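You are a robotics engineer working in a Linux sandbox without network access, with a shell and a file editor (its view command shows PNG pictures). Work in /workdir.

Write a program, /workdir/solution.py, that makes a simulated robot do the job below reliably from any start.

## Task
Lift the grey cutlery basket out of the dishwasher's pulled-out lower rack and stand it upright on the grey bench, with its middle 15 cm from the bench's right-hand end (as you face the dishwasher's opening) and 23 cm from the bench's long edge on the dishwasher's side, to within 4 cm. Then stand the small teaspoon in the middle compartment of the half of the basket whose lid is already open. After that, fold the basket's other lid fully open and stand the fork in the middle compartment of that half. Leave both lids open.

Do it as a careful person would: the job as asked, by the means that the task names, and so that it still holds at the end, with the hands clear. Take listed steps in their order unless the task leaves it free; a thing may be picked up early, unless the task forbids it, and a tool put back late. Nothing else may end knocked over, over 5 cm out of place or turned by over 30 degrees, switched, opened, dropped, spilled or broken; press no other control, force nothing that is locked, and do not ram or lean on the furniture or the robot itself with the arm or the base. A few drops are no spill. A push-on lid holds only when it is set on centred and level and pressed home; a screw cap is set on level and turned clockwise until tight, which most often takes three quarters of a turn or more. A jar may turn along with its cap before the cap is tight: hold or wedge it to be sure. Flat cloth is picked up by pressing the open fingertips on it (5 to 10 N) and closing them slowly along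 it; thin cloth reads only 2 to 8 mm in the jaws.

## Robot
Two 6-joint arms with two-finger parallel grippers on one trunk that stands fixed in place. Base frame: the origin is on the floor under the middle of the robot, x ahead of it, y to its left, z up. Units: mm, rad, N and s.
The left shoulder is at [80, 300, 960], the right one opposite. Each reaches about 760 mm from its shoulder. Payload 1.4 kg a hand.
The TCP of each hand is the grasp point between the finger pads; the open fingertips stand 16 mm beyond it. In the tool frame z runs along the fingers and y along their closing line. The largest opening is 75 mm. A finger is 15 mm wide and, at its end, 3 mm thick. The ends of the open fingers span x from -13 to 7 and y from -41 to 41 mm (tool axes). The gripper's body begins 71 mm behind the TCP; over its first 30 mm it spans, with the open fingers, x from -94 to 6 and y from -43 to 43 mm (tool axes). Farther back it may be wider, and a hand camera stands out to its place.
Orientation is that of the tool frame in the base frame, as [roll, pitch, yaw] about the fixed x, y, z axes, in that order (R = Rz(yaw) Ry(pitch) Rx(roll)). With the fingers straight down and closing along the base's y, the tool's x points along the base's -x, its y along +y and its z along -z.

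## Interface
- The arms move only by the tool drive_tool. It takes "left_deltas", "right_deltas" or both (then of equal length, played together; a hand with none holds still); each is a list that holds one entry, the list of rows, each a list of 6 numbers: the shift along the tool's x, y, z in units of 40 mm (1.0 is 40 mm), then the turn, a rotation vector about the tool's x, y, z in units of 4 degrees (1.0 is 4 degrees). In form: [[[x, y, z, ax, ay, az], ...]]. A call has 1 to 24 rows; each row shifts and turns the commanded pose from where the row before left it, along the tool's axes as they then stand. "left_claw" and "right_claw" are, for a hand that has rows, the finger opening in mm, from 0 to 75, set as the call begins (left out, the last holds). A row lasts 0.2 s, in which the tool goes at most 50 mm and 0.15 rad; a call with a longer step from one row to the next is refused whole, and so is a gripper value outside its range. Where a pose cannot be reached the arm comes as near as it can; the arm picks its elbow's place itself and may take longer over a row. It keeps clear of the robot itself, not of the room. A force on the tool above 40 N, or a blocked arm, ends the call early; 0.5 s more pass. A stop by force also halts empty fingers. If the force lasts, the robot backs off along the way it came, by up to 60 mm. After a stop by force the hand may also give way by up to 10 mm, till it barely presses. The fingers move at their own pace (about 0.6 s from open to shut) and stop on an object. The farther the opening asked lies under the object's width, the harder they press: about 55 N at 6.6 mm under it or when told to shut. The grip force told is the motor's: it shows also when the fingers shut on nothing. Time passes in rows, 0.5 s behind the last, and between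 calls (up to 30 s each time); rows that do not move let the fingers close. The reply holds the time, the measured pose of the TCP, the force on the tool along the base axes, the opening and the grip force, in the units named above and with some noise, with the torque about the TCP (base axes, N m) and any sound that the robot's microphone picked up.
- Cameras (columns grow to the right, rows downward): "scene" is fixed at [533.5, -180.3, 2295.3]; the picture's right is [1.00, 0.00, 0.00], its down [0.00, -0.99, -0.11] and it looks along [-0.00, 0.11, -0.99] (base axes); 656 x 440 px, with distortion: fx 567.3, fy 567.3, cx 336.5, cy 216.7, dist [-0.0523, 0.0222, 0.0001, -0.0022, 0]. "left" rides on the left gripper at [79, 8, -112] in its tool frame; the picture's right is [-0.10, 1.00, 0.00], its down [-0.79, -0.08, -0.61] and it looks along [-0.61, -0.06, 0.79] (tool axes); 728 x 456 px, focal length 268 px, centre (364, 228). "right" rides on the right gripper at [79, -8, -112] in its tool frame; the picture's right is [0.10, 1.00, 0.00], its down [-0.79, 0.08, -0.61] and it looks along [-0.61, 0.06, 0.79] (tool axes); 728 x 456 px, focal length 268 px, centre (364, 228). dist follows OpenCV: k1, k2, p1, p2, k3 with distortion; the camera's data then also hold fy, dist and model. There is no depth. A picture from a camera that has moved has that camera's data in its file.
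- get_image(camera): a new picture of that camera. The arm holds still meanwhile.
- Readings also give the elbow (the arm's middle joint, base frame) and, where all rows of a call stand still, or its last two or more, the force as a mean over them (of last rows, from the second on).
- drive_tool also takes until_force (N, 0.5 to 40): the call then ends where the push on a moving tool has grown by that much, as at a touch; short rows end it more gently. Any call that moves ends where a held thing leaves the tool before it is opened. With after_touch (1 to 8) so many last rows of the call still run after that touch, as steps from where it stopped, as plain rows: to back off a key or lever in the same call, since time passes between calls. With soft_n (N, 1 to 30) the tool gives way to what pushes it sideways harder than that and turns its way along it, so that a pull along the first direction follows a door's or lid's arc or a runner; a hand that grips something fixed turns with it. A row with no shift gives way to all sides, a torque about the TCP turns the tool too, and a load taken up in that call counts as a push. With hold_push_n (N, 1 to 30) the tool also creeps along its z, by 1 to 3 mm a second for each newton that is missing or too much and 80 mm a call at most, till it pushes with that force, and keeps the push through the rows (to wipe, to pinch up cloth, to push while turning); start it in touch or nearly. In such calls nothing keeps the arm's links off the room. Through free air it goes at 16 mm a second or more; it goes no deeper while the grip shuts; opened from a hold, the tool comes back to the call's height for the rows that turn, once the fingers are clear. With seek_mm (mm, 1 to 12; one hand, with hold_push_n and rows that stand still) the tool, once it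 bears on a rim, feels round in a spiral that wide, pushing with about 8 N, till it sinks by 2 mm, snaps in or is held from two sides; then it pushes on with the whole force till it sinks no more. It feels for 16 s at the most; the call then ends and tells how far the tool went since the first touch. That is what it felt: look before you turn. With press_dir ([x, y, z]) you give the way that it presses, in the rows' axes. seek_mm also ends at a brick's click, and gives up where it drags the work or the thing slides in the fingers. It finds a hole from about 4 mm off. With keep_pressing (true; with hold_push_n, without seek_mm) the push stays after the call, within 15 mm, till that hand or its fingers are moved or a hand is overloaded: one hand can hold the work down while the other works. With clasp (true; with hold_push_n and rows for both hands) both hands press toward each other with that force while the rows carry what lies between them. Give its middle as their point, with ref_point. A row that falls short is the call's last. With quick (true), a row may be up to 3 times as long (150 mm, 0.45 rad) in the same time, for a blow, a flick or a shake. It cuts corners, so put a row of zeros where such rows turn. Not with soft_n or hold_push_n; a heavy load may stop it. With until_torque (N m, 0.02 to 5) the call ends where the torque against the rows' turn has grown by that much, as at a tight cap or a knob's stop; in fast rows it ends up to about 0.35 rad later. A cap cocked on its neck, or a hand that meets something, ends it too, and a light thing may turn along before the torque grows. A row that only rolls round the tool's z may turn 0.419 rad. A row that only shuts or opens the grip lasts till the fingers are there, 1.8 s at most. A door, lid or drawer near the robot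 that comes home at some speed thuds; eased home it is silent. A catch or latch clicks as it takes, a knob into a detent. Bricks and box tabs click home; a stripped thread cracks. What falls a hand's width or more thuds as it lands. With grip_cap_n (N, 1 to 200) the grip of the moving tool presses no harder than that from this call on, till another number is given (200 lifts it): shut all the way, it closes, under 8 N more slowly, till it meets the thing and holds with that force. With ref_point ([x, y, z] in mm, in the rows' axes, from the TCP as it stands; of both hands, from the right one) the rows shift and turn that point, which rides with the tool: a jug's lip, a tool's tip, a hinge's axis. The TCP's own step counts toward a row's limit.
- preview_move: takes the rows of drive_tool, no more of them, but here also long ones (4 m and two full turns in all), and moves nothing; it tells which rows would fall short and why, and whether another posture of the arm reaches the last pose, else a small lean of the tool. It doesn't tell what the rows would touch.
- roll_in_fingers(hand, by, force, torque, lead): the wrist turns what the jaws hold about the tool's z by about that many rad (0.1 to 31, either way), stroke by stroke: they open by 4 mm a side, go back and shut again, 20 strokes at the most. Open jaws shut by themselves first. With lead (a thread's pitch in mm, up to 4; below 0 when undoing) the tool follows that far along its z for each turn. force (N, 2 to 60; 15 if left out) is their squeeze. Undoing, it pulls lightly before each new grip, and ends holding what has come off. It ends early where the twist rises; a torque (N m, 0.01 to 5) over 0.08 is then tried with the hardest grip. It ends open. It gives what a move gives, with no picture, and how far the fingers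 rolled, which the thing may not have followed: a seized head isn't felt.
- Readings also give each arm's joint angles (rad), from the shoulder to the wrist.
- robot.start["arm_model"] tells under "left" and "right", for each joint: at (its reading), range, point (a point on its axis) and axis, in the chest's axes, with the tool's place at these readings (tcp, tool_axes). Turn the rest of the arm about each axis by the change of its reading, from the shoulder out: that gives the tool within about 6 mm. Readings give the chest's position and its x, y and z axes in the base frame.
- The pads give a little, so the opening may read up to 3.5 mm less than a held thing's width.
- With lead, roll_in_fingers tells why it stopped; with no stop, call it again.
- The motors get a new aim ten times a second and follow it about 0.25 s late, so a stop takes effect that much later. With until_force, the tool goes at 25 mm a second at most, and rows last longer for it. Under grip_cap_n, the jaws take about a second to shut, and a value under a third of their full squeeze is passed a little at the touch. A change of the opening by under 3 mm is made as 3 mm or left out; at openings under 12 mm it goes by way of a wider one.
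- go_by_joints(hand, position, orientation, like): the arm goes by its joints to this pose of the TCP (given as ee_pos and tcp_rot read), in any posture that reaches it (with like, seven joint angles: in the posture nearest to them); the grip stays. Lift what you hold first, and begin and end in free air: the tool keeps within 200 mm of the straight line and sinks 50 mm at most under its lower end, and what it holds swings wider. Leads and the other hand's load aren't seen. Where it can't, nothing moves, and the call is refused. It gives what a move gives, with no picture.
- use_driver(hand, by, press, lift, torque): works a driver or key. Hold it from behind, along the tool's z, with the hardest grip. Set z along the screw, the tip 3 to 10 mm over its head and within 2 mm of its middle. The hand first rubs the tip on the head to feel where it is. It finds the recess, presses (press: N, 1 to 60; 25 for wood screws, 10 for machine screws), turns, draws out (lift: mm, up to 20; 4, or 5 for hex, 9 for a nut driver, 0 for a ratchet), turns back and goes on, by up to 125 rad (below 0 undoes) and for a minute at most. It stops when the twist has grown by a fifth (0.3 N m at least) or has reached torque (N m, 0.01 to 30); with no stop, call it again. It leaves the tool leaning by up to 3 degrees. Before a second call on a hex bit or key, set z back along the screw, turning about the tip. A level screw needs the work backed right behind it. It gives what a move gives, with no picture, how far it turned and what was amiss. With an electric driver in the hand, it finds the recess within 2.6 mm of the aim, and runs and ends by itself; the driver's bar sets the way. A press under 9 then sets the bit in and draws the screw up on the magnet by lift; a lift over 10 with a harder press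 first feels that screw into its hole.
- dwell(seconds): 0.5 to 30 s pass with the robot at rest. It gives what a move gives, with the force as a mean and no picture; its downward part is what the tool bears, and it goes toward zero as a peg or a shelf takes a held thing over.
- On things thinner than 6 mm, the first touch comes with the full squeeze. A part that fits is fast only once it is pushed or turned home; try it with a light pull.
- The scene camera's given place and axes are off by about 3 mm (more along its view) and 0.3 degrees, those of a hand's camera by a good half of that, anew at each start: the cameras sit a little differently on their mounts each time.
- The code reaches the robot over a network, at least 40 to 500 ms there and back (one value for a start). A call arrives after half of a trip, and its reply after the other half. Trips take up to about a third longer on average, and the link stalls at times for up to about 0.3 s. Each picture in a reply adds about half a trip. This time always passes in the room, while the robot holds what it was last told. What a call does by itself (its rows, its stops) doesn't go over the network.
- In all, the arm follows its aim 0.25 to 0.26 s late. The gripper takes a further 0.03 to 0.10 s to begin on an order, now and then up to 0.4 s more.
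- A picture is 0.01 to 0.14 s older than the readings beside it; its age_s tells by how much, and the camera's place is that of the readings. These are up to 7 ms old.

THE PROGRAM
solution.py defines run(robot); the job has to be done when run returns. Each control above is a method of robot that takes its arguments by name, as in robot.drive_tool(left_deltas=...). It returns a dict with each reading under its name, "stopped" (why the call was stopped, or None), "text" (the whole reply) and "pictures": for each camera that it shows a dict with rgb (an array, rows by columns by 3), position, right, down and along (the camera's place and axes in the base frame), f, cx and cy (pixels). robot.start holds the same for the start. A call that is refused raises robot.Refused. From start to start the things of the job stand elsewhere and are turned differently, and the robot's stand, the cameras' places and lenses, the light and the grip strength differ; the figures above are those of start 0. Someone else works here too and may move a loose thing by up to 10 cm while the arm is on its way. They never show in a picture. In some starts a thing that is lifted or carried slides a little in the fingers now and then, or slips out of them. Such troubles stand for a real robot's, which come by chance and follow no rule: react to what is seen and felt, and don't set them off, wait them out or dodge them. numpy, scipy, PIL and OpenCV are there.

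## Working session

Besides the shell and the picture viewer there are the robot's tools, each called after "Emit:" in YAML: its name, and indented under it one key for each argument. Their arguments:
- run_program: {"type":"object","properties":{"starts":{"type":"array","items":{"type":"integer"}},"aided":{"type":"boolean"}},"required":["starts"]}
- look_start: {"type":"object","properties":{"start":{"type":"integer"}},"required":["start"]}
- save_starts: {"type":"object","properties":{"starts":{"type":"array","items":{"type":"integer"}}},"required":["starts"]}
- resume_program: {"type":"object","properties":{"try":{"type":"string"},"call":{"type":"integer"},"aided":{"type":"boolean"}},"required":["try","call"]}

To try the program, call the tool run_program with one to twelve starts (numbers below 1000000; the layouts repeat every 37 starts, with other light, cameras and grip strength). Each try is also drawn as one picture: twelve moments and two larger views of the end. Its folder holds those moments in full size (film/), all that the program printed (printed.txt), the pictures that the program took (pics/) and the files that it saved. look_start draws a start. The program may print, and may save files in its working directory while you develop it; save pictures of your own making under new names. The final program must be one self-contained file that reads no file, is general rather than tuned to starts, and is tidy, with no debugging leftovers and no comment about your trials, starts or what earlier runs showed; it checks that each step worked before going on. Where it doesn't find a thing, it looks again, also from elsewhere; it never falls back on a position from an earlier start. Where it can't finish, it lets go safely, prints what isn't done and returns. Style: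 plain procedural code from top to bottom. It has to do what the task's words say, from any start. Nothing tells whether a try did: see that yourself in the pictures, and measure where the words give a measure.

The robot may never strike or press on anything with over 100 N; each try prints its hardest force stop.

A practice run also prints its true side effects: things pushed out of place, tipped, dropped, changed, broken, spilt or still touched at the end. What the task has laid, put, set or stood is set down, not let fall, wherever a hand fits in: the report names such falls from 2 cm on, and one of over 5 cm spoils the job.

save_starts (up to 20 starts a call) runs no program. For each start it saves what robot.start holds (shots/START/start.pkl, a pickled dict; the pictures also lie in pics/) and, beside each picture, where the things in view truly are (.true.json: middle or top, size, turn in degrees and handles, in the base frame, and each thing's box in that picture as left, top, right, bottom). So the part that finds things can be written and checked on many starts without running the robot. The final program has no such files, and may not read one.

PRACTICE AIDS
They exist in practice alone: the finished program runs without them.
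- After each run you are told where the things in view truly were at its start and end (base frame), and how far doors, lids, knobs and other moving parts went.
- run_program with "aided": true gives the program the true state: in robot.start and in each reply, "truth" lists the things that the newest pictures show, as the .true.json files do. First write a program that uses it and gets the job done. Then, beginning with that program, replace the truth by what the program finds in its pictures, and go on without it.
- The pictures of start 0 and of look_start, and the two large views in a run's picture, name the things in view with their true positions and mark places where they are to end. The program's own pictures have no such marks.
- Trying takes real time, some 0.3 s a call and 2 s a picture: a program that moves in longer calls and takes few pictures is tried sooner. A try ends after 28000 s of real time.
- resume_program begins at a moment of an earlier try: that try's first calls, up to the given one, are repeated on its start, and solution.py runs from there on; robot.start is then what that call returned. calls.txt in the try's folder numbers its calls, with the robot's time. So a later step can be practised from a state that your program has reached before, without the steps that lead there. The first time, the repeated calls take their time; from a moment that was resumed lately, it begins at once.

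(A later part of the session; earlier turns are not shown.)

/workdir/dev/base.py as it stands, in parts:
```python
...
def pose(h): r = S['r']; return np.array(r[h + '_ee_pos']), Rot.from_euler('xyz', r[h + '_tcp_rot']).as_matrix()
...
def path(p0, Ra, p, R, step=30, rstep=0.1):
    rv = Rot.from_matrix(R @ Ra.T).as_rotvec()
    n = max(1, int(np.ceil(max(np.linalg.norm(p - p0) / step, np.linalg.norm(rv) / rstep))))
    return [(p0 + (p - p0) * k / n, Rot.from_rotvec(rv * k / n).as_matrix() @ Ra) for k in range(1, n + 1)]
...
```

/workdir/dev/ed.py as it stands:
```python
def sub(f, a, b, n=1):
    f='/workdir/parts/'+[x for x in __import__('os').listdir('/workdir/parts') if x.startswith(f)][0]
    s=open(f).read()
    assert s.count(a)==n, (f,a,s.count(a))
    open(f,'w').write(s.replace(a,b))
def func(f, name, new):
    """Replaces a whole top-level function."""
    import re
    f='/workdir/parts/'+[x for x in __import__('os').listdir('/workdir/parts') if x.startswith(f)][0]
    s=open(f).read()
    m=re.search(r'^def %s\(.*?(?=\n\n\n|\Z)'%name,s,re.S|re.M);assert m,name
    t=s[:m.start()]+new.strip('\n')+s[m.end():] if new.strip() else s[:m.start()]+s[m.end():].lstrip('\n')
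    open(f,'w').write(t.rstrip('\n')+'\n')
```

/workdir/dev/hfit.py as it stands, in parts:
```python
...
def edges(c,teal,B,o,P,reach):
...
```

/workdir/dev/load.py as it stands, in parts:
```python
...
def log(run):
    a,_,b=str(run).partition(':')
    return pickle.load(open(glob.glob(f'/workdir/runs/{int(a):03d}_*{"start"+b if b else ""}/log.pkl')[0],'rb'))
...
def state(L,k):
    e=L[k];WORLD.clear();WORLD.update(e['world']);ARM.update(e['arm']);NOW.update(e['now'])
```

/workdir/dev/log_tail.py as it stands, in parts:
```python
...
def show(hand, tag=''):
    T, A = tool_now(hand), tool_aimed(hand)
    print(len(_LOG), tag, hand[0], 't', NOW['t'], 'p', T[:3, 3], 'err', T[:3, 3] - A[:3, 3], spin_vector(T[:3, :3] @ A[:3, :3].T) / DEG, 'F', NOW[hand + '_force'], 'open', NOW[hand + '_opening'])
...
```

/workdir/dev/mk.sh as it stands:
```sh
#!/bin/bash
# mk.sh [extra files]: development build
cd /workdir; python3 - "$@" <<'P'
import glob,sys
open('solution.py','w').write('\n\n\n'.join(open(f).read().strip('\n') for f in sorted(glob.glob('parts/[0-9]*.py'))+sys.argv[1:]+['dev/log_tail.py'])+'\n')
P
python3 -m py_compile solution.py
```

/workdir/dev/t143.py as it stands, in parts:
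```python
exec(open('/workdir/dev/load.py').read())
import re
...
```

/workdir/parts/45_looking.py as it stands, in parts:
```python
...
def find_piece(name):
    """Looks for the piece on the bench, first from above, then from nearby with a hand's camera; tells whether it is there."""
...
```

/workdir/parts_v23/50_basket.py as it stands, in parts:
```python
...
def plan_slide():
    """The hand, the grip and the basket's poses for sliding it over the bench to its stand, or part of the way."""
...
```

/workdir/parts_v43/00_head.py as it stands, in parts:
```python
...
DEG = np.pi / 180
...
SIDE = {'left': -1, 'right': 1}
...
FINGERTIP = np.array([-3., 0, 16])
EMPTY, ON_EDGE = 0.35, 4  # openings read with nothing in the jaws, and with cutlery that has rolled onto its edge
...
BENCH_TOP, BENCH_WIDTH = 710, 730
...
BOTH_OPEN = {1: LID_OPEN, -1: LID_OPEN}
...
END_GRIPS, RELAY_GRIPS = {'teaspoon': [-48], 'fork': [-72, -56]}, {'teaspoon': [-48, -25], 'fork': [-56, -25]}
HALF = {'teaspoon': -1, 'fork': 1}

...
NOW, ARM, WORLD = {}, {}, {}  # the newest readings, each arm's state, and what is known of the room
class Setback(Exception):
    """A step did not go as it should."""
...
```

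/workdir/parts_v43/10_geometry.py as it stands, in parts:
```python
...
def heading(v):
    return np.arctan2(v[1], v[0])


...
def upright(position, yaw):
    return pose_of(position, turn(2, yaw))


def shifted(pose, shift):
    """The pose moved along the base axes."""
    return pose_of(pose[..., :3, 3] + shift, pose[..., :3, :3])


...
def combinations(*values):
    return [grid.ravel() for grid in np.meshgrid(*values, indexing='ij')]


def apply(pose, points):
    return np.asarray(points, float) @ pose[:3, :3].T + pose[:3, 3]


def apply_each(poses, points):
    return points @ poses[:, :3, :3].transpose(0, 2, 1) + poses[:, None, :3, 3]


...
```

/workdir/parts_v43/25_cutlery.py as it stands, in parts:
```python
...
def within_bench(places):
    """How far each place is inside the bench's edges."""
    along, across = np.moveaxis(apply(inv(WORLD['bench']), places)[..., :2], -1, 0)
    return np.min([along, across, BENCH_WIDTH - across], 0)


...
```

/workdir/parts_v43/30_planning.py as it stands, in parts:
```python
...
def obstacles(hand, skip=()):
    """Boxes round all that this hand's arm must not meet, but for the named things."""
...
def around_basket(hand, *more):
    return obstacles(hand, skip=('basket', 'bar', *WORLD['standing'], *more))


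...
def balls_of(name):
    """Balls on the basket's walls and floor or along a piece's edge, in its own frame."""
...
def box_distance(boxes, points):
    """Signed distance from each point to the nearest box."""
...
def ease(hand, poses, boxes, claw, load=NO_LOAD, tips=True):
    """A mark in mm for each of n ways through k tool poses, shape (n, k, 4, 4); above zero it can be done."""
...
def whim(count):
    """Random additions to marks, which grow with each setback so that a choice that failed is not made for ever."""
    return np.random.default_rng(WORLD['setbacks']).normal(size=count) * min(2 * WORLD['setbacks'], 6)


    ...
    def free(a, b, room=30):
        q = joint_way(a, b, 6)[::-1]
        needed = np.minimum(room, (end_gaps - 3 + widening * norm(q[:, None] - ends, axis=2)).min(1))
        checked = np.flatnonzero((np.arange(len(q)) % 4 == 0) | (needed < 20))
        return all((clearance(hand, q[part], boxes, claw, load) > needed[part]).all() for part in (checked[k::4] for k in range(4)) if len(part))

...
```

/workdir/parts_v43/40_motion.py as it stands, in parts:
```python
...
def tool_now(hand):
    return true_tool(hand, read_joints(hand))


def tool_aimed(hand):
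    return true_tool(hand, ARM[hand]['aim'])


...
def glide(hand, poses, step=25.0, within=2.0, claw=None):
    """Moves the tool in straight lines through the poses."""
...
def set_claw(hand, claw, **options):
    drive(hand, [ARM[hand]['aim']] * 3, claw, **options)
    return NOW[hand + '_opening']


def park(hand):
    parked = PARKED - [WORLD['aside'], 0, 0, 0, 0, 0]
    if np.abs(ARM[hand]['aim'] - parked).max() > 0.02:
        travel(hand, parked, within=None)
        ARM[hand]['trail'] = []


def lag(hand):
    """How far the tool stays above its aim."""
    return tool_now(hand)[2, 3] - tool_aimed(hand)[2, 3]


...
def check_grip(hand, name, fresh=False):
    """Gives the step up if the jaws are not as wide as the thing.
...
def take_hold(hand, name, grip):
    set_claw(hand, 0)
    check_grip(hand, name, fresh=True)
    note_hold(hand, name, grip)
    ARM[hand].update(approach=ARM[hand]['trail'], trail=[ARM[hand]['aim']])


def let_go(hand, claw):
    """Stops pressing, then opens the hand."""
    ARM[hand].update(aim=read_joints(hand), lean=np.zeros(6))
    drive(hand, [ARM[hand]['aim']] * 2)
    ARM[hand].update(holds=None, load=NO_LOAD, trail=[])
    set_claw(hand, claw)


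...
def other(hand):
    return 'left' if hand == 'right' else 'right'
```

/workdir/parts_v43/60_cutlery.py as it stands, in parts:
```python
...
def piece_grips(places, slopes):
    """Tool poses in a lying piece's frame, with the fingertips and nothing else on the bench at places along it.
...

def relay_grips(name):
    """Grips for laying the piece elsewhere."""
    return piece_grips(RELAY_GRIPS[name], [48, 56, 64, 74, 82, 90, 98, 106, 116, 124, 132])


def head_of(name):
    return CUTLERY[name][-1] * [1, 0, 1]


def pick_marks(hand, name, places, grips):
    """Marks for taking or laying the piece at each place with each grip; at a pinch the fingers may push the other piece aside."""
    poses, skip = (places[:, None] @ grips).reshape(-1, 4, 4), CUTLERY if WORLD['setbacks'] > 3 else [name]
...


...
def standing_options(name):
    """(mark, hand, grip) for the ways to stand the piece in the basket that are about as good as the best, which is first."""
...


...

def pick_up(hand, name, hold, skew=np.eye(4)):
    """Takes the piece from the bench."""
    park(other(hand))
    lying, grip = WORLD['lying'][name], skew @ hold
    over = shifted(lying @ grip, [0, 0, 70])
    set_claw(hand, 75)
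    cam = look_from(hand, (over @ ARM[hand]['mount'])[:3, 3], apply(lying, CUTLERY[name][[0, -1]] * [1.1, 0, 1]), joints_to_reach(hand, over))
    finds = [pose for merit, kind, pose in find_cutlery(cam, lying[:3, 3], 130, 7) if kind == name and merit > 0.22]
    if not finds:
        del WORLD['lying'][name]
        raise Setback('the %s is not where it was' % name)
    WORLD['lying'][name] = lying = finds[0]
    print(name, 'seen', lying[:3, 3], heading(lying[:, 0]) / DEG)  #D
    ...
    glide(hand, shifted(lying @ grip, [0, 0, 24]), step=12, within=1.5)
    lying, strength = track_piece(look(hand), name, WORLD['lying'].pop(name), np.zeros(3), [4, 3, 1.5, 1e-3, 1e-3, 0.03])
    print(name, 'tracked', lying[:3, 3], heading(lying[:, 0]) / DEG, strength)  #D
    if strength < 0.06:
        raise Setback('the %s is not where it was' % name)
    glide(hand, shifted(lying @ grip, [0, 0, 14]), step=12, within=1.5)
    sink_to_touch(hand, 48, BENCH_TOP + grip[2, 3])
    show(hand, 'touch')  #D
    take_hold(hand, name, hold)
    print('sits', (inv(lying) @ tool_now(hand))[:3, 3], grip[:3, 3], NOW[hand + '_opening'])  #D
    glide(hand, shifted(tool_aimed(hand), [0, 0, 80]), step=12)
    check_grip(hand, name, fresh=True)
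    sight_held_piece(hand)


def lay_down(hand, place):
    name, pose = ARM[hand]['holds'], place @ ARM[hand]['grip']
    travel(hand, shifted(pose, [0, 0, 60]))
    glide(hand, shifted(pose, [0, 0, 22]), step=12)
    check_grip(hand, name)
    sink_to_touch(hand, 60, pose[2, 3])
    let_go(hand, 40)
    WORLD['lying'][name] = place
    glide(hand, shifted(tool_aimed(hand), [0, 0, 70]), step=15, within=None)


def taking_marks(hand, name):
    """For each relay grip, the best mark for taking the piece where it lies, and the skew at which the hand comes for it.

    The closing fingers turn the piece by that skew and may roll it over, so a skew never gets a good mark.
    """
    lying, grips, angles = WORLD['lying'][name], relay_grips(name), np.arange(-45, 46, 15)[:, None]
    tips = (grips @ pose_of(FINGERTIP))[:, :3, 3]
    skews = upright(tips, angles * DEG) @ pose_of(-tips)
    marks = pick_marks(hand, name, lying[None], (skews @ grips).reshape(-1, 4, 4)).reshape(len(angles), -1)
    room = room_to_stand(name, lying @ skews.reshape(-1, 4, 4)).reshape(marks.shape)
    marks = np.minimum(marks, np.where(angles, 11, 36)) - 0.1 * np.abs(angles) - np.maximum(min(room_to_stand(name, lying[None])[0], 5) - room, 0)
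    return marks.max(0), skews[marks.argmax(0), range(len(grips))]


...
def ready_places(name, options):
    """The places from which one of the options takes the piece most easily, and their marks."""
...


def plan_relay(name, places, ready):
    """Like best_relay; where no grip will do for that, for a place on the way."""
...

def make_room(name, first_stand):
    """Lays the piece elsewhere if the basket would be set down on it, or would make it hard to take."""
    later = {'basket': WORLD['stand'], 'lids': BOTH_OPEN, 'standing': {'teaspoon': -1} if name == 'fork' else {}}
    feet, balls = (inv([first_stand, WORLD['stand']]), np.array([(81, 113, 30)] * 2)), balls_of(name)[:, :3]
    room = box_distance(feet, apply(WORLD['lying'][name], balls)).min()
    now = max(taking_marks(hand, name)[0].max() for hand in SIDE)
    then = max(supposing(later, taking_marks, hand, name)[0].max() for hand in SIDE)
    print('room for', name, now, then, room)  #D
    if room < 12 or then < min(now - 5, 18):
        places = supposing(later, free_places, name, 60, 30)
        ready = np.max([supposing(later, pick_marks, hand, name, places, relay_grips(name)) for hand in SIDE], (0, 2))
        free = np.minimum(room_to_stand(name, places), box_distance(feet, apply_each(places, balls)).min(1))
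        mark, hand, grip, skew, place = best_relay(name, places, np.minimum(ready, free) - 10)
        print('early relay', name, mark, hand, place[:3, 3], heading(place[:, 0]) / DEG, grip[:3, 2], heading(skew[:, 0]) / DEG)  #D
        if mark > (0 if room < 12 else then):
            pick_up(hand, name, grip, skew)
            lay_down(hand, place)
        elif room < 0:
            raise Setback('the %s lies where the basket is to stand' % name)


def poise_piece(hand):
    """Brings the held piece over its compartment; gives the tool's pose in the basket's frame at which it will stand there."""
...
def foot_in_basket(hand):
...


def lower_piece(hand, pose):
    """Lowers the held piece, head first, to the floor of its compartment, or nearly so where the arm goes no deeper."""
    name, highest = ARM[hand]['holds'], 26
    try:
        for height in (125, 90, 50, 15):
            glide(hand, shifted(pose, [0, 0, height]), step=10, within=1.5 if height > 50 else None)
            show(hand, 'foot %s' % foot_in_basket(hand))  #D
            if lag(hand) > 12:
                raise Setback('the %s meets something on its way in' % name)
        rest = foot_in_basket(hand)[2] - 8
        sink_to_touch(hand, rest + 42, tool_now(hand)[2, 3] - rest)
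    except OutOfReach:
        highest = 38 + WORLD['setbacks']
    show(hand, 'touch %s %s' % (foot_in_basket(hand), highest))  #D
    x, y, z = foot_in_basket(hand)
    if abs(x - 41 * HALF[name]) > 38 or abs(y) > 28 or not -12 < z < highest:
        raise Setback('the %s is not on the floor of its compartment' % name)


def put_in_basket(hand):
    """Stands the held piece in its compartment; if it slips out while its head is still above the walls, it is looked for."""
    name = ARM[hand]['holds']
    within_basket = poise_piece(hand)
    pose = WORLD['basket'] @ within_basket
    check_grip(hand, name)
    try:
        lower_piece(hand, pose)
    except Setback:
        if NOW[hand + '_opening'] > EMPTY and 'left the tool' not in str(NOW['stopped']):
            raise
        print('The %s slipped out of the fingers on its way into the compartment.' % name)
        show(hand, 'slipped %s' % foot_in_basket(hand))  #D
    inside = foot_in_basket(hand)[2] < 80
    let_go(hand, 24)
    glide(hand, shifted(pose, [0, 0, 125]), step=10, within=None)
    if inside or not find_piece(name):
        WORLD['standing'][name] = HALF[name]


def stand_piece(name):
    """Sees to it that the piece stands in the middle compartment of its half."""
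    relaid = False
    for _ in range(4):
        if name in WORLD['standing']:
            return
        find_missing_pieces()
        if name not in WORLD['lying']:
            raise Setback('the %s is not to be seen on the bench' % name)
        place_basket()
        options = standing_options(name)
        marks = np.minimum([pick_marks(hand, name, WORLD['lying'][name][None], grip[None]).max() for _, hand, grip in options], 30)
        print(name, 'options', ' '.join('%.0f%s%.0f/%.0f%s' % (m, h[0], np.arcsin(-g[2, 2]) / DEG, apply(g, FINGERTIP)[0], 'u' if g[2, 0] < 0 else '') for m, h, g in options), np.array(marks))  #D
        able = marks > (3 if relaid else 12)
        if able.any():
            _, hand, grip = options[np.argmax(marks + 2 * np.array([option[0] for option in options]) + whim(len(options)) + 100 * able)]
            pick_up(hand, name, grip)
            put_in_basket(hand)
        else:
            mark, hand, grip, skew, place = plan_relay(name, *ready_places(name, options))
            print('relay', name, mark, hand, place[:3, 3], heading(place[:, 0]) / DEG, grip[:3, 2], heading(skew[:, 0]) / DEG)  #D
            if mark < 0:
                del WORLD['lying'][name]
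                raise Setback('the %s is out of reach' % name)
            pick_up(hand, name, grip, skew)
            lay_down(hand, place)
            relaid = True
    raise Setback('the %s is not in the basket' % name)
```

```bash
cd /workdir && cat dev/load.py dev/v5.py && ls runs/044_start3010 runs/044_start3010/pics | head -60
```

```text
"""Loads the parts into one namespace, for offline tests."""
import glob,pickle,json,sys,time
for f in sorted(glob.glob('/workdir/parts/[0-9]*.py')): exec(compile(open(f).read(),f,'exec'))
np.set_printoptions(precision=1,suppress=True,linewidth=170)
def shot(s):
    st=pickle.load(open(f'/workdir/shots/{s}/start.pkl','rb'));t={}
    for c in ('left','right','scene'): t.update({x['name']:x for x in json.load(open(f'/workdir/shots/{s}/pics/000_{c}.true.json'))['things']})
    return st,t
def grid(ims,cols):
    H=max(i.shape[0] for i in ims);W=max(i.shape[1] for i in ims)
    M=np.zeros((H*((len(ims)+cols-1)//cols),W*cols,3),np.uint8)
    for k,i in enumerate(ims): M[k//cols*H:k//cols*H+i.shape[0],k%cols*W:k%cols*W+i.shape[1]]=i
    return M
def bgr(rgb,sc=1,gamma=1):
    im=np.uint8(255*(np.clip(np.nan_to_num(rgb),0,255)/255)**gamma)[:,:,::-1]
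    return np.ascontiguousarray(cv2.resize(im,None,fx=sc,fy=sc,interpolation=cv2.INTER_CUBIC if sc>1 else cv2.INTER_AREA))
def draw(img,c,P,col=(0,0,255),sc=1):
    P=np.asarray(P,float);Q=np.concatenate([np.linspace(a,b,12) for a,b in zip(P,P[1:])]) if len(P)>1 else P
    ok=apply(inv(c['pose']),Q)[:,2]>5
    uv=(project(c,Q[ok])+.5)*sc-.5
    if len(uv)>1: cv2.polylines(img,[np.int32(np.clip(uv,-1e4,1e4)*16)],False,col,1,cv2.LINE_AA,4)
    elif len(uv): cv2.circle(img,tuple(np.int32(uv[0]*16).tolist()),32,col,-1,cv2.LINE_AA,4)
def ticks(im,x0,y0,res,step=20):
    im=np.ascontiguousarray(im)
    for x in range(int(np.ceil(x0/step)*step),int(x0+im.shape[1]*res),step):
        cv2.putText(im,str(x),(int((x-x0)/res),10),0,.35,(0,255,255))
        for y in range(int(np.ceil(y0/step)*step),int(y0+im.shape[0]*res),step):
            cv2.drawMarker(im,(int((x-x0)/res),int((y-y0)/res)),(0,0,255),cv2.MARKER_CROSS,5);cv2.putText(im,str(y),(0,int((y-y0)/res)),0,.35,(0,255,255))
    return im
def wrapd(a): return (a+180)%360-180
def log(run):
    a,_,b=str(run).partition(':')
    return pickle.load(open(glob.glob(f'/workdir/runs/{int(a):03d}_*{"start"+b if b else ""}/log.pkl')[0],'rb'))
def shots_of(run):
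    st,L=log(run);out=[]
    for e in L:
        if e['call']=='get_image':
            n=e['args']['camera'];c=camera_of(e['reply'],n);c.update(name=n,e=e)
            if n!='scene': NOW.update(e['now']);c['q']=read_joints(n);c['read']=read_pose(n)
            out.append(c)
    return out
def truth(r): return {t['name']:t for t in r.get('truth',[])}
def dots(im,c,P,col=(0,0,255),sc=1):
    for uv in project(c,P): cv2.circle(im,tuple(np.int32(np.clip(((uv+.5)*sc-.5)*16,-3e4,3e4)).tolist()),12,col,-1,cv2.LINE_AA,4)
def draw_basket(im,c,B,sc=1,col=(0,0,255)):
    y=np.linspace(-112.2,112.2,15);z=BAR_MIDDLE+5.7-BAR_BOW*(y/POST)**2
    for x in(-10.2,10.2): draw(im,c,apply(B,np.vstack([[x,-112.2,131],np.c_[0*y+x,y,z],[x,112.2,131]])),col,sc)
    draw(im,c,apply(B,[[81,-112,127],[81,112,127],[-81,112,127],[-81,-112,127],[81,-112,127]]),(0,255,0),sc)
class Replay:
    """Feeds logged pictures to look()."""
    def __init__(s): s.e=None
    def get_image(s,camera): return s.e['reply']
def replay_looks(run):
    st,L=log(run);R=Replay();NOW.update(st);WORLD.update(robot=R,lying={},standing={})
    c=camera_of(st,'scene');WORLD['washer'],WORLD['basket']=find_dishwasher(c);WORLD['bench']=find_bench(c,WORLD['washer']);WORLD['lids']={1:0,-1:LID_OPEN}
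    for h in SIDE: ARM[h]=dict(offset=np.zeros(6),claw=75,load=NO_LOAD,sightings=[],mount=inv(read_pose(h))@camera_of(st,h)['pose'])
    for e in L:
        if e['call']=='get_image' and e['args']['camera']!='scene':
            R.e=e;NOW.update(e['now']);h=e['args']['camera'];c=look(h);c.update(name=h,e=e);yield c
def logged_cam(L,k):
    """The picture of call k as look() gave it (pose with the offsets of the following call)."""
    e=L[k];h=e['args']['camera'];c=camera_of(e['reply'],h);nx=L[min(k+1,len(L)-1)];c.update(e=e,world=nx['world'],arm=nx['arm'])
    if h=='scene': c['pose']=nx['world'].get('scene camera',c['pose']);return c
    m=nx['arm'][h]['mount'];read=c['pose']@inv(m);hide_hand(c,read,e['now'][h+'_opening']);c['q']=joints_for(h,read)
    c['tool']=tool_at(h,c['q']+nx['arm'][h]['offset']);c['pose']=c['tool']@m;return c
def all_cams(run):
    st,L=log(run);return [logged_cam(L,k) for k,e in enumerate(L) if e['call']=='get_image']
def limits(hand,P,boxes,claw,load=NO_LOAD,n=4):
    q=joints_to_reach(hand,P)[None];c,r=arm_balls(hand,q+ARM[hand]['offset'],claw,load);nh=len(hand_balls(claw));out=[]
    G=np.array([box_distance((boxes[0][k:k+1],boxes[1][k:k+1]),c)[0]-r for k in range(len(boxes[0]))])
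    for k in np.argsort(G.min(1))[:n]:
        b=G[k].argmin();nm='hand%s'%hand_balls(claw)[b].round() if b<nh else 'load' if b<nh+len(load) else 'limb%d'%(b-nh-len(load))
        out.append('%.0f %s~box%s'%(G[k,b],nm,(2*boxes[1][k]).round()))
    return ' | '.join(out)+' joints %.0f'%(joint_room(q)[0]/DEG)
def state(L,k):
    e=L[k];WORLD.clear();WORLD.update(e['world']);ARM.update(e['arm']);NOW.update(e['now'])
from load import *
# v5.py RUN:call,call ... : montage of the pictures of these calls with overlays
ims=[];sc=float(sys.argv[1]);cols=int(sys.argv[2])
for a in sys.argv[3:]:
    run,calls=a.split('/');st,L=log(run)
    for n in map(int,calls.split(',')):
        k=n-1;c=logged_cam(L,k);im=bgr(c['rgb'],sc,0.7);W=c['world']
        if 'basket' in W: draw_basket(im,c,W['basket'],sc)
        if c['name']!='scene' and c['arm'][c['name']]['holds'] in CUTLERY:
            A=c['arm'][c['name']];dots(im,c,apply(c['tool']@inv(A['grip']),outline_of(A['holds'])[0][::3]),(0,255,255),sc)
        for nm,p in W['lying'].items(): dots(im,c,apply(p,outline_of(nm)[0][::3]),(255,255,0),sc)
        cv2.putText(im,'%s %d %s'%(run,n,'/'.join(c['e']['where'][-3:-1])),(4,14),0,.5,(0,255,255));ims.append(im)
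cv2.imwrite('/workdir/view/a.png',grid(ims,cols))
runs/044_start3010:
calls.txt
film
film.png
log.pkl
pics
printed.txt
solution.py

runs/044_start3010/pics:
000_left.json
000_left.png
000_right.json
000_right.png
000_scene.json
000_scene.png
004_scene.json
004_scene.png
005_left.json
005_left.png
006_right.json
006_right.png
007_scene.json
007_scene.png
010_left.json
010_left.png
013_scene.json
013_scene.png
016_left.json
016_left.png
019_scene.json
019_scene.png
022_right.json
022_right.png
025_right.json
025_right.png
037_scene.json
037_scene.png
040_scene.json
040_scene.png
060_scene.json
060_scene.png
061_scene.json
061_scene.png
063_left.json
063_left.png
066_scene.json
066_scene.png
070_left.json
070_left.png
077_left.json
077_left.png
082_scene.json
082_scene.png
085_left.json
085_left.png
089_left.json
089_left.png
092_scene.json
092_scene.png
```

View /workdir/runs/044_start3010/film.png

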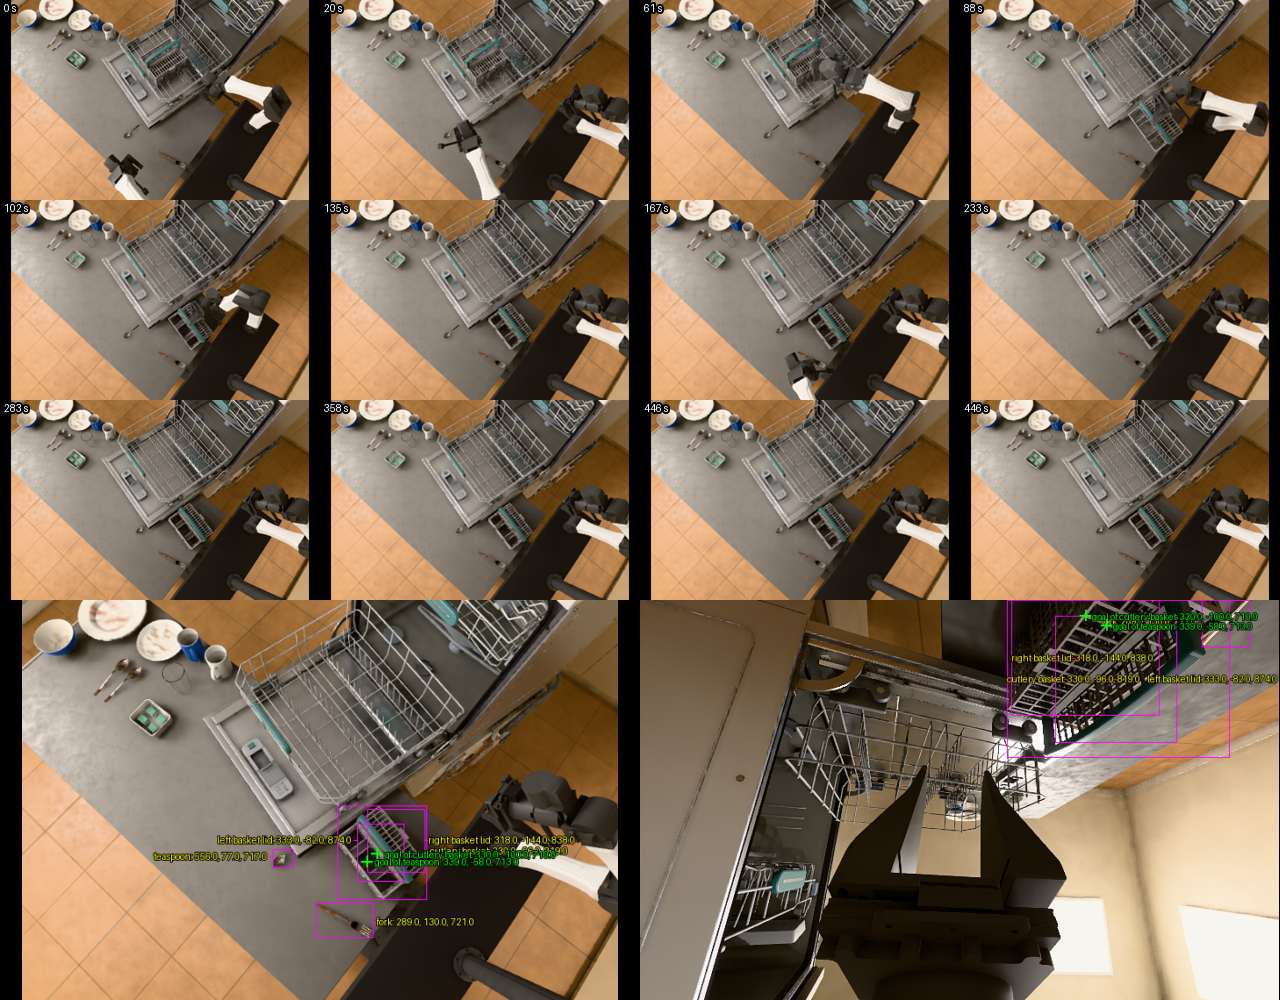

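```bash
cd /workdir && cp -r parts parts_v44 && python3 - <<'P'
import sys;sys.path.insert(0,'/workdir/dev')
from ed import *
sub('00',"HALF = {'teaspoon'","SLIDE_GRIPS = {'teaspoon': [-58, -40, -20, 0, 15, 46], 'fork': [-85, -60, -35, -10, 10, 42]}\nHALF = {'teaspoon'")
func('30','room_to_stand','''
def gaps_round(name, poses):
    """The gaps all round a thing in each of these poses on the bench, toward other things and toward the bench's edges."""
    balls = balls_of(name)
    points = apply_each(poses, balls[:, :3])
    boxes = around_basket(None, 'bench') if name == 'basket' else obstacles(None, skip=('bench', name))
    return np.minimum(box_distance(boxes, points) - balls[:, 3], within_bench(points))


def room_to_stand(name, poses):
    return gaps_round(name, poses).min(1)
''')
func('60','relay_grips','''
def relay_grips(name, places=RELAY_GRIPS):
    """Grips for laying or sliding the piece elsewhere."""
    return piece_grips(places[name], [48, 56, 64, 74, 82, 90, 98, 106, 116, 124, 132])
''')
s=open('/workdir/parts/60_cutlery.py').read()
a=s.index('def pick_up(');b=s.index('def lay_down(')
old=s[a:b]
new=old.replace('''def pick_up(hand, name, hold, skew=np.eye(4)):
    """Takes the piece from the bench."""
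    park(other(hand))
    lying, grip = WORLD['lying'][name], skew @ hold
''','''def reach_for(hand, name, grip):
    """Sets the open fingers down on the bench on both sides of the piece."""
    park(other(hand))
    lying = WORLD['lying'][name]
''').replace('''    take_hold(hand, name, hold)
    print('sits', (inv(lying) @ tool_now(hand))[:3, 3], grip[:3, 3], NOW[hand + '_opening'])  #D
''','''    print('sits', (inv(lying) @ tool_now(hand))[:3, 3], grip[:3, 3])  #D


def pick_up(hand, name, grip, skew=np.eye(4)):
    """Takes the piece from the bench."""
    reach_for(hand, name, skew @ grip)
    take_hold(hand, name, grip)
''')
s=s[:a]+new+s[b:]
open('/workdir/parts/60_cutlery.py','w').write(s)
sub('60','''def taking_marks(hand, name):
    """For each relay grip, the best mark''','''def taking_marks(hand, name, places=RELAY_GRIPS):
    """For each relay grip, the best mark''')
sub('60',"WORLD['lying'][name], relay_grips(name), np.arange(-45, 46, 15)[:, None]","WORLD['lying'][name], relay_grips(name, places), np.arange(-45, 46, 15)[:, None]")
sub('60','''def make_room(name''','''def plan_slide(name):
    """The mark, hand, grip and shift for sliding the piece out of a tight spot, held by whatever part of it is free."""
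    lying, grips, plans = WORLD['lying'][name], relay_grips(name, SLIDE_GRIPS), []
    way, far = combinations(np.arange(0, 360, 15) * DEG, [50, 90, 130])
    shifts = (far * [np.cos(way), np.sin(way), 0 * way]).T[:, None] * np.linspace(0, 1, 9)[:, None]
    gaps = gaps_round(name, shifted(lying, shifts).reshape(-1, 4, 4)).reshape(*shifts.shape[:2], -1)
    rubbing = np.maximum(np.minimum(gaps[:, :1], 6) - gaps, 0).max((1, 2))
    freedom = np.minimum(gaps[:, -1].min(1), 70) - 10 * rubbing - 0.1 * far
    for hand in SIDE:
        taking, skews = taking_marks(hand, name, SLIDE_GRIPS)
        worth = 3 * np.minimum(taking, 15) - 8 * np.abs(grips[:, 0, 2]) + 3 * whim(len(grips))
        for k in np.argsort(-worth)[:4]:
            poses = shifted(lying @ skews[k] @ grips[k], shifts[:, ::2])
            ways = np.concatenate([poses, shifted(poses[:, -1:], [0, 0, 70])], 1)
            marks = np.minimum(ease(hand, ways, obstacles(hand, skip=('bench', name)), 40), taking[k])
            best = np.argmax(3 * np.minimum(marks, 15) + freedom)
            plans.append((worth[k] + 3 * min(marks[best], 15) + freedom[best], marks[best], hand, skews[k] @ grips[k], shifts[best, -1]))
    return max(plans, key=lambda plan: plan[0])[1:]


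def slide_piece(hand, name, grip, shift):
    """Draws the piece along the bench; it has to be looked for afterwards."""
    reach_for(hand, name, grip)
    if set_claw(hand, 0) < EMPTY:
        raise Setback('the %s hand does not hold the %s' % (hand, name))
    show(hand, 'pinched')  #D
    glide(hand, shifted(tool_aimed(hand), [0, 0, lag(hand) + 4]), within=None)
    glide(hand, shifted(tool_aimed(hand), shift), step=8, within=None)
    show(hand, 'slid')  #D
    let_go(hand, 40)
    glide(hand, shifted(tool_aimed(hand), [0, 0, 70]), step=15, within=None)


def make_room(name''')
func('60','put_in_basket','''
def put_in_basket(hand):
    """Stands the held piece in its compartment; if it slips out over that, with its head still high, it is looked for."""
    name = ARM[hand]['holds']
    try:
        lower_piece(hand, WORLD['basket'] @ poise_piece(hand))
    except Setback:
        x, y, _ = foot_in_basket(hand)
        slipped = NOW[hand + '_opening'] < EMPTY or 'left the tool' in str(NOW['stopped'])
        if not slipped or abs(x - 50 * HALF[name]) > 50 or abs(y) > 30:
            raise
        print('The %s slipped out of the fingers over its compartment.' % name)
        show(hand, 'slipped %s' % foot_in_basket(hand))  #D
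    height = foot_in_basket(hand)[2]
    above = shifted(tool_aimed(hand), [0, 0, max(140 - height, 0)])
    let_go(hand, 24)
    glide(hand, above, step=10, within=None)
    if height < 80 or not find_piece(name):
        WORLD['standing'][name] = HALF[name]
''')
sub('60','''    name, highest = ARM[hand]['holds'], 26
''','''    name, highest = ARM[hand]['holds'], 26
    check_grip(hand, name)
''')
sub('60','''        else:
            mark, hand, grip, skew, place = plan_relay(name, *ready_places(name, options))
            print('relay', name, mark, hand, place[:3, 3], heading(place[:, 0]) / DEG, grip[:3, 2], heading(skew[:, 0]) / DEG)  #D
            if mark < 0:
                del WORLD['lying'][name]
                raise Setback('the %s is out of reach' % name)
            pick_up(hand, name, grip, skew)
            lay_down(hand, place)
            relaid = True
''','''        else:
            move_piece(name, options)
            relaid = True
''')
sub('60','''def make_room(name''','''def move_piece(name, options):
    """Brings the piece to, or toward, a place from which one of the standing options can take it."""
    mark, hand, grip, skew, place = plan_relay(name, *ready_places(name, options))
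    print('relay', name, mark, hand, place[:3, 3], heading(place[:, 0]) / DEG, grip[:3, 2], heading(skew[:, 0]) / DEG)  #D
    covered = room_to_stand(name, WORLD['lying'][name][None])[0] < -2
    if mark < 4 or covered:
        sliding, *slide = plan_slide(name)
        print('slide', covered, sliding, slide[0], apply(slide[1], FINGERTIP), slide[1][:3, 2], slide[2])  #D
        if sliding > (0 if covered else max(mark + 2, 0)):
            return slide_piece(slide[0], name, *slide[1:])
    if mark < 0:
        del WORLD['lying'][name]
        raise Setback('the %s is out of reach' % name)
    pick_up(hand, name, grip, skew)
    lay_down(hand, place)


def make_room(name''')
sub('60',"    relaid = False\n    for _ in range(4):","    relaid = False\n    for _ in range(5):")
P
cat > dev/t150.py <<'P'
from load import *
for run in ('44:3007','44:3010'):
    st,L=log(run)
    ks=[k for k,e in enumerate(L) if 'teaspoon' in e['world'].get('lying',{}) and 'place_basket' in e['where'] and 'stand_piece' in e['where']]
    for k in ks[-3:]:
        state(L,k);t=time.time();name='teaspoon';p=WORLD['lying'][name]
        for sb in (0,WORLD['setbacks']):
            WORLD['setbacks']=sb
            m,h,g,s=plan_slide(name)
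            print(run,k,sb,p[:3,3],heading(p[:,0])/DEG,'room',room_to_stand(name,p[None]),'|',m,h,apply(g,FINGERTIP),g[:3,2],g[:3,0],s,room_to_stand(name,shifted(p,s)[None]),round(time.time()-t,1))
        p2=shifted(p,s);WORLD['lying']=dict(WORLD['lying'],teaspoon=p2)
        print('   then',[taking_marks(h,name)[0].max() for h in SIDE])
P
export OMP_NUM_THREADS=1 OPENBLAS_NUM_THREADS=1; python3 dev/t150.py
```

```text
44:3007 236 0 [435.4  51.3 702.7] 154.83457478370894 room [1.8] | 8.250068664550781 right [46.  -0.   3.1] [-0.4  0.1 -0.9] [-0.9  0.2  0.4] [-43.3  25.    0. ] [32.4] 0.2
44:3007 236 6 [435.4  51.3 702.7] 154.83457478370894 room [1.8] | 8.250068664550781 right [46.  -0.   3.1] [-0.4  0.1 -0.9] [-0.9  0.2  0.4] [-43.3  25.    0. ] [32.4] 0.4
   then [np.float64(-3.17596435546875), np.float64(8.904960632324219)]
44:3007 245 0 [435.9  51.  708.2] 152.83114164835325 room [-3.8] | -2.9891891479492188 left [46.   0.   4.7] [-0.7  0.  -0.7] [ 0.7  0.  -0.7] [-63.6  63.6   0. ] [61.7] 0.2
44:3007 245 7 [435.9  51.  708.2] 152.83114164835325 room [-3.8] | -2.9891891479492188 left [46.   0.   4.7] [-0.7  0.  -0.7] [ 0.7  0.  -0.7] [-63.6  63.6   0. ] [61.7] 0.4
   then [np.float64(23.82410430908203), np.float64(2.9061965942382812)]
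44:3007 246 0 [435.9  51.  708.2] 152.83114164835325 room [-3.8] | 9.5 right [46.  -0.   3.1] [-0.4  0.1 -0.9] [-0.9  0.2  0.4] [-48.3  12.9   0. ] [17.7] 0.2
44:3007 246 7 [435.9  51.  708.2] 152.83114164835325 room [-3.8] | 9.5 right [46.  -0.   3.1] [-0.4  0.1 -0.9] [-0.9  0.2  0.4] [-48.3  12.9   0. ] [17.7] 0.4
   then [np.float64(-12.758323669433594), np.float64(0.24739837646484375)]
44:3010 123 0 [558.2  77.3 697.1] 81.26533760339022 room [3.5] | 9.5 left [46.   0.   1.9] [-0.3 -0.1 -1. ] [-0.9 -0.2  0.3] [  0. 130.   0.] [70.9] 0.1
44:3010 123 4 [558.2  77.3 697.1] 81.26533760339022 room [3.5] | 9.5 left [15.   0.   3.9] [-0.5 -0.1 -0.8] [-0.8 -0.2  0.6] [ 33.6 125.6   0. ] [75.2] 0.3
   then [np.float64(9.5), np.float64(-231.76759474354543)]
44:3010 130 0 [558.5  78.  700.4] 80.02228847940418 room [0.5] | 9.5 left [46.   0.   1.9] [-0.3 -0.1 -1. ] [-0.9 -0.2  0.3] [  0. 130.   0.] [71.2] 0.1
44:3010 130 5 [558.5  78.  700.4] 80.02228847940418 room [0.5] | 9.5 left [46.   0.   3.9] [-0.5 -0.1 -0.8] [ 0.8  0.2 -0.6] [  0. 130.   0.] [71.2] 0.3
   then [np.float64(27.430521072527526), np.float64(-70.76281317717485)]
44:3010 131 0 [558.5  78.  700.4] 80.02228847940418 room [0.5] | 9.5 left [46.   0.   1.9] [-0.3 -0.1 -1. ] [-0.9 -0.2  0.3] [  0. 130.   0.] [71.2] 0.1
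44:3010 131 5 [558.5  78.  700.4] 80.02228847940418 room [0.5] | 9.5 left [46.   0.   3.9] [-0.5 -0.1 -0.8] [ 0.8  0.2 -0.6] [  0. 130.   0.] [71.2] 0.2
   then [np.float64(27.430521072527526), np.float64(-70.76281317717485)]
```

```bash
cd /workdir && python3 - <<'P'
import sys;sys.path.insert(0,'/workdir/dev')
from ed import *
func('60','plan_slide','''
def plan_slide(name):
    """The mark, hand, grip and shift for sliding the piece out of a tight spot, held by whatever part of it is free."""
    lying, grips, plans = WORLD['lying'][name], relay_grips(name, SLIDE_GRIPS), []
    way, far = combinations(np.arange(0, 360, 15) * DEG, [45, 80, 120])
    shifts = (far * [np.cos(way), np.sin(way), 0 * way]).T[:, None] * np.linspace(0, 1, 9)[:, None]
    places = shifted(on_bench(lying), shifts)
    gaps = gaps_round(name, places.reshape(-1, 4, 4)).reshape(*places.shape[:2], -1)
    rubbing = np.maximum(np.minimum(gaps[:, :1], 4) - gaps, 0).max((1, 2))
    onward = np.max([pick_marks(hand, name, places[:, -1], relay_grips(name)) for hand in SIDE], (0, 2))
    gain = np.clip(onward, -40, 30) + 0.5 * np.minimum(gaps[:, -1].min(1), 60) - 5 * rubbing - 0.05 * far
    for hand in SIDE:
        taking, skews = taking_marks(hand, name, SLIDE_GRIPS)
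        handy = whim(len(grips)) - 8 * np.abs(grips[:, 0, 2])
        for k in np.argsort(-np.minimum(taking, 15) - handy / 3)[:6]:
            poses = shifted(lying @ skews[k] @ grips[k], shifts[:, ::2])
            ways = np.concatenate([poses, shifted(poses[:, -1:], [0, 0, 70])], 1)
            marks = np.minimum(ease(hand, ways, obstacles(hand, skip=('bench', name)), 40), taking[k])
            worth = 2 * np.minimum(marks, 15) + 10 * np.minimum(marks - 3, 0) + gain + handy[k]
            plans.append((worth.max(), marks[worth.argmax()], hand, skews[k] @ grips[k], shifts[worth.argmax(), -1]))
    return max(plans, key=lambda plan: plan[0])[1:]
''')
sub('60','''def head_of(name):''','''def on_bench(pose):
    return shifted(pose, [0, 0, BENCH_TOP - pose[2, 3]])


def head_of(name):''')
sub('60',"room_to_stand(name, WORLD['lying'][name][None])[0] < -2","room_to_stand(name, on_bench(WORLD['lying'][name])[None])[0] < -2")
P
cat > dev/t151.py <<'P'
from load import *
import io,contextlib
run,name,seed=sys.argv[1],sys.argv[2],int(sys.argv[3])
st,L=log(run)
k=[k for k,e in enumerate(L) if 'teaspoon' in e['world'].get('lying',{}) and 'place_basket' in e['where'] and 'stand_piece' in e['where']][0]
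state(L,k);WORLD['lying']={};WORLD['setbacks']=0
if name=='fork': WORLD['standing']={'teaspoon':-1};WORLD['lids']=dict(BOTH_OPEN)
options=standing_options(name);ready=ready_places(name,options)
R=np.random.default_rng(seed);n=0
while n<int(sys.argv[4]):
    p=upright([R.uniform(230,650),R.uniform(-20,220)+WORLD['basket'][1,3]+50,710],R.uniform(-3.14,3.14))
    g=gaps_round(name,p[None])[0]
    pts=apply(p,balls_of(name)[:,:3])
    if (box_distance(obstacles(None,skip=('bench',name,'washer')),pts)<1).any() or (g<0).mean()>0.55 or g.min()>45 or within_bench(pts).min()<0: continue
    n+=1;out='%s yaw %.0f room %.0f:'%(p[:2,3].round(),heading(p[:,0])/DEG,g.min())
    for it in range(5):
        WORLD['lying']={name:p}
        mark=plan_relay(name,*ready)[0];cov=room_to_stand(name,p[None])[0]<-2
        if mark<4 or cov:
            m,h,gr,s=plan_slide(name)
            if m>(0 if cov else max(mark+2,0)):
                out+=' [relay %.0f slide %.0f %s at %.0f by %s]'%(mark,m,h[0],apply(gr,FINGERTIP)[0],s[:2].round());p=shifted(p,s);continue
            out+=' (slide %.0f)'%m
        out+=' relay %.0f %s'%(mark,'FAIL' if mark<0 or cov else 'ok');break
    else: out+=' LOOP'
    print(out,flush=True)
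P
export OMP_NUM_THREADS=1 OPENBLAS_NUM_THREADS=1; (timeout 100 python3 dev/t151.py 44:3007 teaspoon 0 25 > /tmp/a.txt &  timeout 100 python3 dev/t151.py 44:3010 fork 1 25 > /tmp/b.txt; wait); cat /tmp/a.txt; echo; cat /tmp/b.txt
```

```text
[498.  55.] yaw -165 room -11: (slide -6) relay -35 FAIL
[485. 165.] yaw 16 room 40: relay 31 ok
[356.  92.] yaw -170 room 15: relay 10 ok
[282. 151.] yaw 53 room 25: relay 36 ok
[488.  82.] yaw 179 room -9: [relay -19 slide 10 l at 46 by [  0. 120.]] relay 30 ok
[642. 155.] yaw 54 room -2: [relay -4 slide 6 l at 46 by [-85.  85.]] relay 29 ok
[533. 116.] yaw -68 room -14: [relay 23 slide 17 l at -58 by [ 31. 116.]] relay 36 ok
[380. 127.] yaw -64 room 38: relay 36 ok
[480.  71.] yaw -39 room -11: [relay 31 slide 26 l at -58 by [-104.   60.]] relay 36 ok
[274. 141.] yaw 154 room 29: relay 10 ok
[409. 139.] yaw 178 room 32: relay 36 ok
[629. 101.] yaw 93 room -9: [relay -35 slide 10 l at 46 by [-60. 104.]] relay 36 ok
[439. 117.] yaw 103 room 31: relay 10 ok
[575. 105.] yaw -96 room -14: [relay 9 slide 10 l at -58 by [-31. 116.]] relay 36 ok
[567. 212.] yaw -84 room 34: relay 36 ok
[456.  96.] yaw 155 room -6: [relay 4 slide 17 l at 46 by [  0. 120.]] relay 36 ok
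[247. 166.] yaw 41 room 10: relay 36 ok
[258. 192.] yaw -156 room 11: relay 35 ok
[375.  93.] yaw 168 room 41: relay 10 ok
[570. 125.] yaw -76 room -11: [relay 36 slide 29 l at -58 by [ 31. 116.]] relay 29 ok
[600. 113.] yaw -56 room -11: [relay 8 slide 10 l at -58 by [ 60. 104.]] relay 36 ok
[600. 185.] yaw 60 room 14: relay 8 ok
[511. 162.] yaw -120 room 4: relay 29 ok
[470.  -8.] yaw 98 room -8: (slide -9) relay -39 FAIL
[641. 132.] yaw -65 room -10: [relay 36 slide 29 l at -58 by [ 0. 80.]] relay 36 ok

[348.  46.] yaw 173 room 42: [relay -7 slide 4 l at 42 by [ 0. 45.]] relay 22 ok
[634. 104.] yaw 15 room 8: [relay -1 slide 10 l at 42 by [21. 77.]] relay 26 ok
[556.  77.] yaw 150 room -6: [relay -23 slide 2 l at 42 by [40. 69.]] relay 22 ok
[256.  84.] yaw 127 room 7: relay 7 ok
[479.  -8.] yaw 122 room -10: [relay -22 slide 7 l at 42 by [-60. 104.]] relay 22 ok
[292. 126.] yaw 66 room 33: relay 26 ok
[532. 130.] yaw -78 room -22: [relay 26 slide 36 l at -85 by [-60. 104.]] relay 26 ok
[320.  83.] yaw 110 room 11: relay 8 ok
[577. 142.] yaw 58 room -6: [relay 8 slide 8 l at -10 by [-21.  77.]] relay 26 ok
[333. 114.] yaw -104 room 29: relay 26 ok
[274.  82.] yaw -43 room 18: relay 8 ok
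[535.  87.] yaw -25 room -9: [relay 20 slide 27 l at -85 by [57. 57.]] relay 26 ok
[594.  81.] yaw 112 room -7: [relay -10 slide 16 l at 42 by [  0. 120.]] relay 22 ok
[407.  89.] yaw -16 room 10: relay 26 ok
[476. 131.] yaw 81 room 35: relay 26 ok
[383.  37.] yaw -48 room 3: relay 16 ok
[638. 116.] yaw 105 room -6: [relay 10 slide 16 l at 42 by [-60. 104.]] relay 26 ok
[549.  73.] yaw 150 room -8: [relay -28 slide 6 l at 42 by [21. 77.]] relay 22 ok
[520.  50.] yaw -152 room -13: [relay -29 slide 2 l at 42 by [  0. 120.]] relay 22 ok
[443. 118.] yaw -74 room 21: relay 26 ok
[553.  56.] yaw -126 room -18: [relay 2 slide 6 l at -85 by [-85.  85.]] relay 26 ok
[493.  96.] yaw 8 room 19: relay 22 ok
[360.  25.] yaw 159 room 29: (slide -10) relay -20 FAIL
[381.  84.] yaw -43 room 41: relay 26 ok
[390.  51.] yaw -174 room 22: relay 10 ok
```

```bash
cd /workdir && dev/mk.sh && sed -n '/^def reach_for/,/^def lay_down/p' solution.py
```

```text
def reach_for(hand, name, grip):
    """Sets the open fingers down on the bench on both sides of the piece."""
    park(other(hand))
    lying = WORLD['lying'][name]
    over = shifted(lying @ grip, [0, 0, 70])
    set_claw(hand, 75)
    cam = look_from(hand, (over @ ARM[hand]['mount'])[:3, 3], apply(lying, CUTLERY[name][[0, -1]] * [1.1, 0, 1]), joints_to_reach(hand, over))
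    finds = [pose for merit, kind, pose in find_cutlery(cam, lying[:3, 3], 130, 7) if kind == name and merit > 0.22]
    if not finds:
        del WORLD['lying'][name]
        raise Setback('the %s is not where it was' % name)
    WORLD['lying'][name] = lying = finds[0]
    print(name, 'seen', lying[:3, 3], heading(lying[:, 0]) / DEG)  #D
    if pick_marks(hand, name, lying[None], grip[None]).max() < 0:
        raise Setback('the %s cannot be taken that way' % name)
    travel(hand, shifted(lying @ grip, [0, 0, 45]), claw=50)
    glide(hand, shifted(lying @ grip, [0, 0, 24]), step=12, within=1.5)
    lying, strength = track_piece(look(hand), name, WORLD['lying'].pop(name), np.zeros(3), [4, 3, 1.5, 1e-3, 1e-3, 0.03])
    print(name, 'tracked', lying[:3, 3], heading(lying[:, 0]) / DEG, strength)  #D
    if strength < 0.06:
        raise Setback('the %s is not where it was' % name)
    glide(hand, shifted(lying @ grip, [0, 0, 14]), step=12, within=1.5)
    sink_to_touch(hand, 48, BENCH_TOP + grip[2, 3])
    show(hand, 'touch')  #D
    print('sits', (inv(lying) @ tool_now(hand))[:3, 3], grip[:3, 3])  #D


def pick_up(hand, name, grip, skew=np.eye(4)):
    """Takes the piece from the bench."""
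    reach_for(hand, name, skew @ grip)
    take_hold(hand, name, grip)
    glide(hand, shifted(tool_aimed(hand), [0, 0, 80]), step=12)
    check_grip(hand, name, fresh=True)
    sight_held_piece(hand)


def lay_down(hand, place):
```

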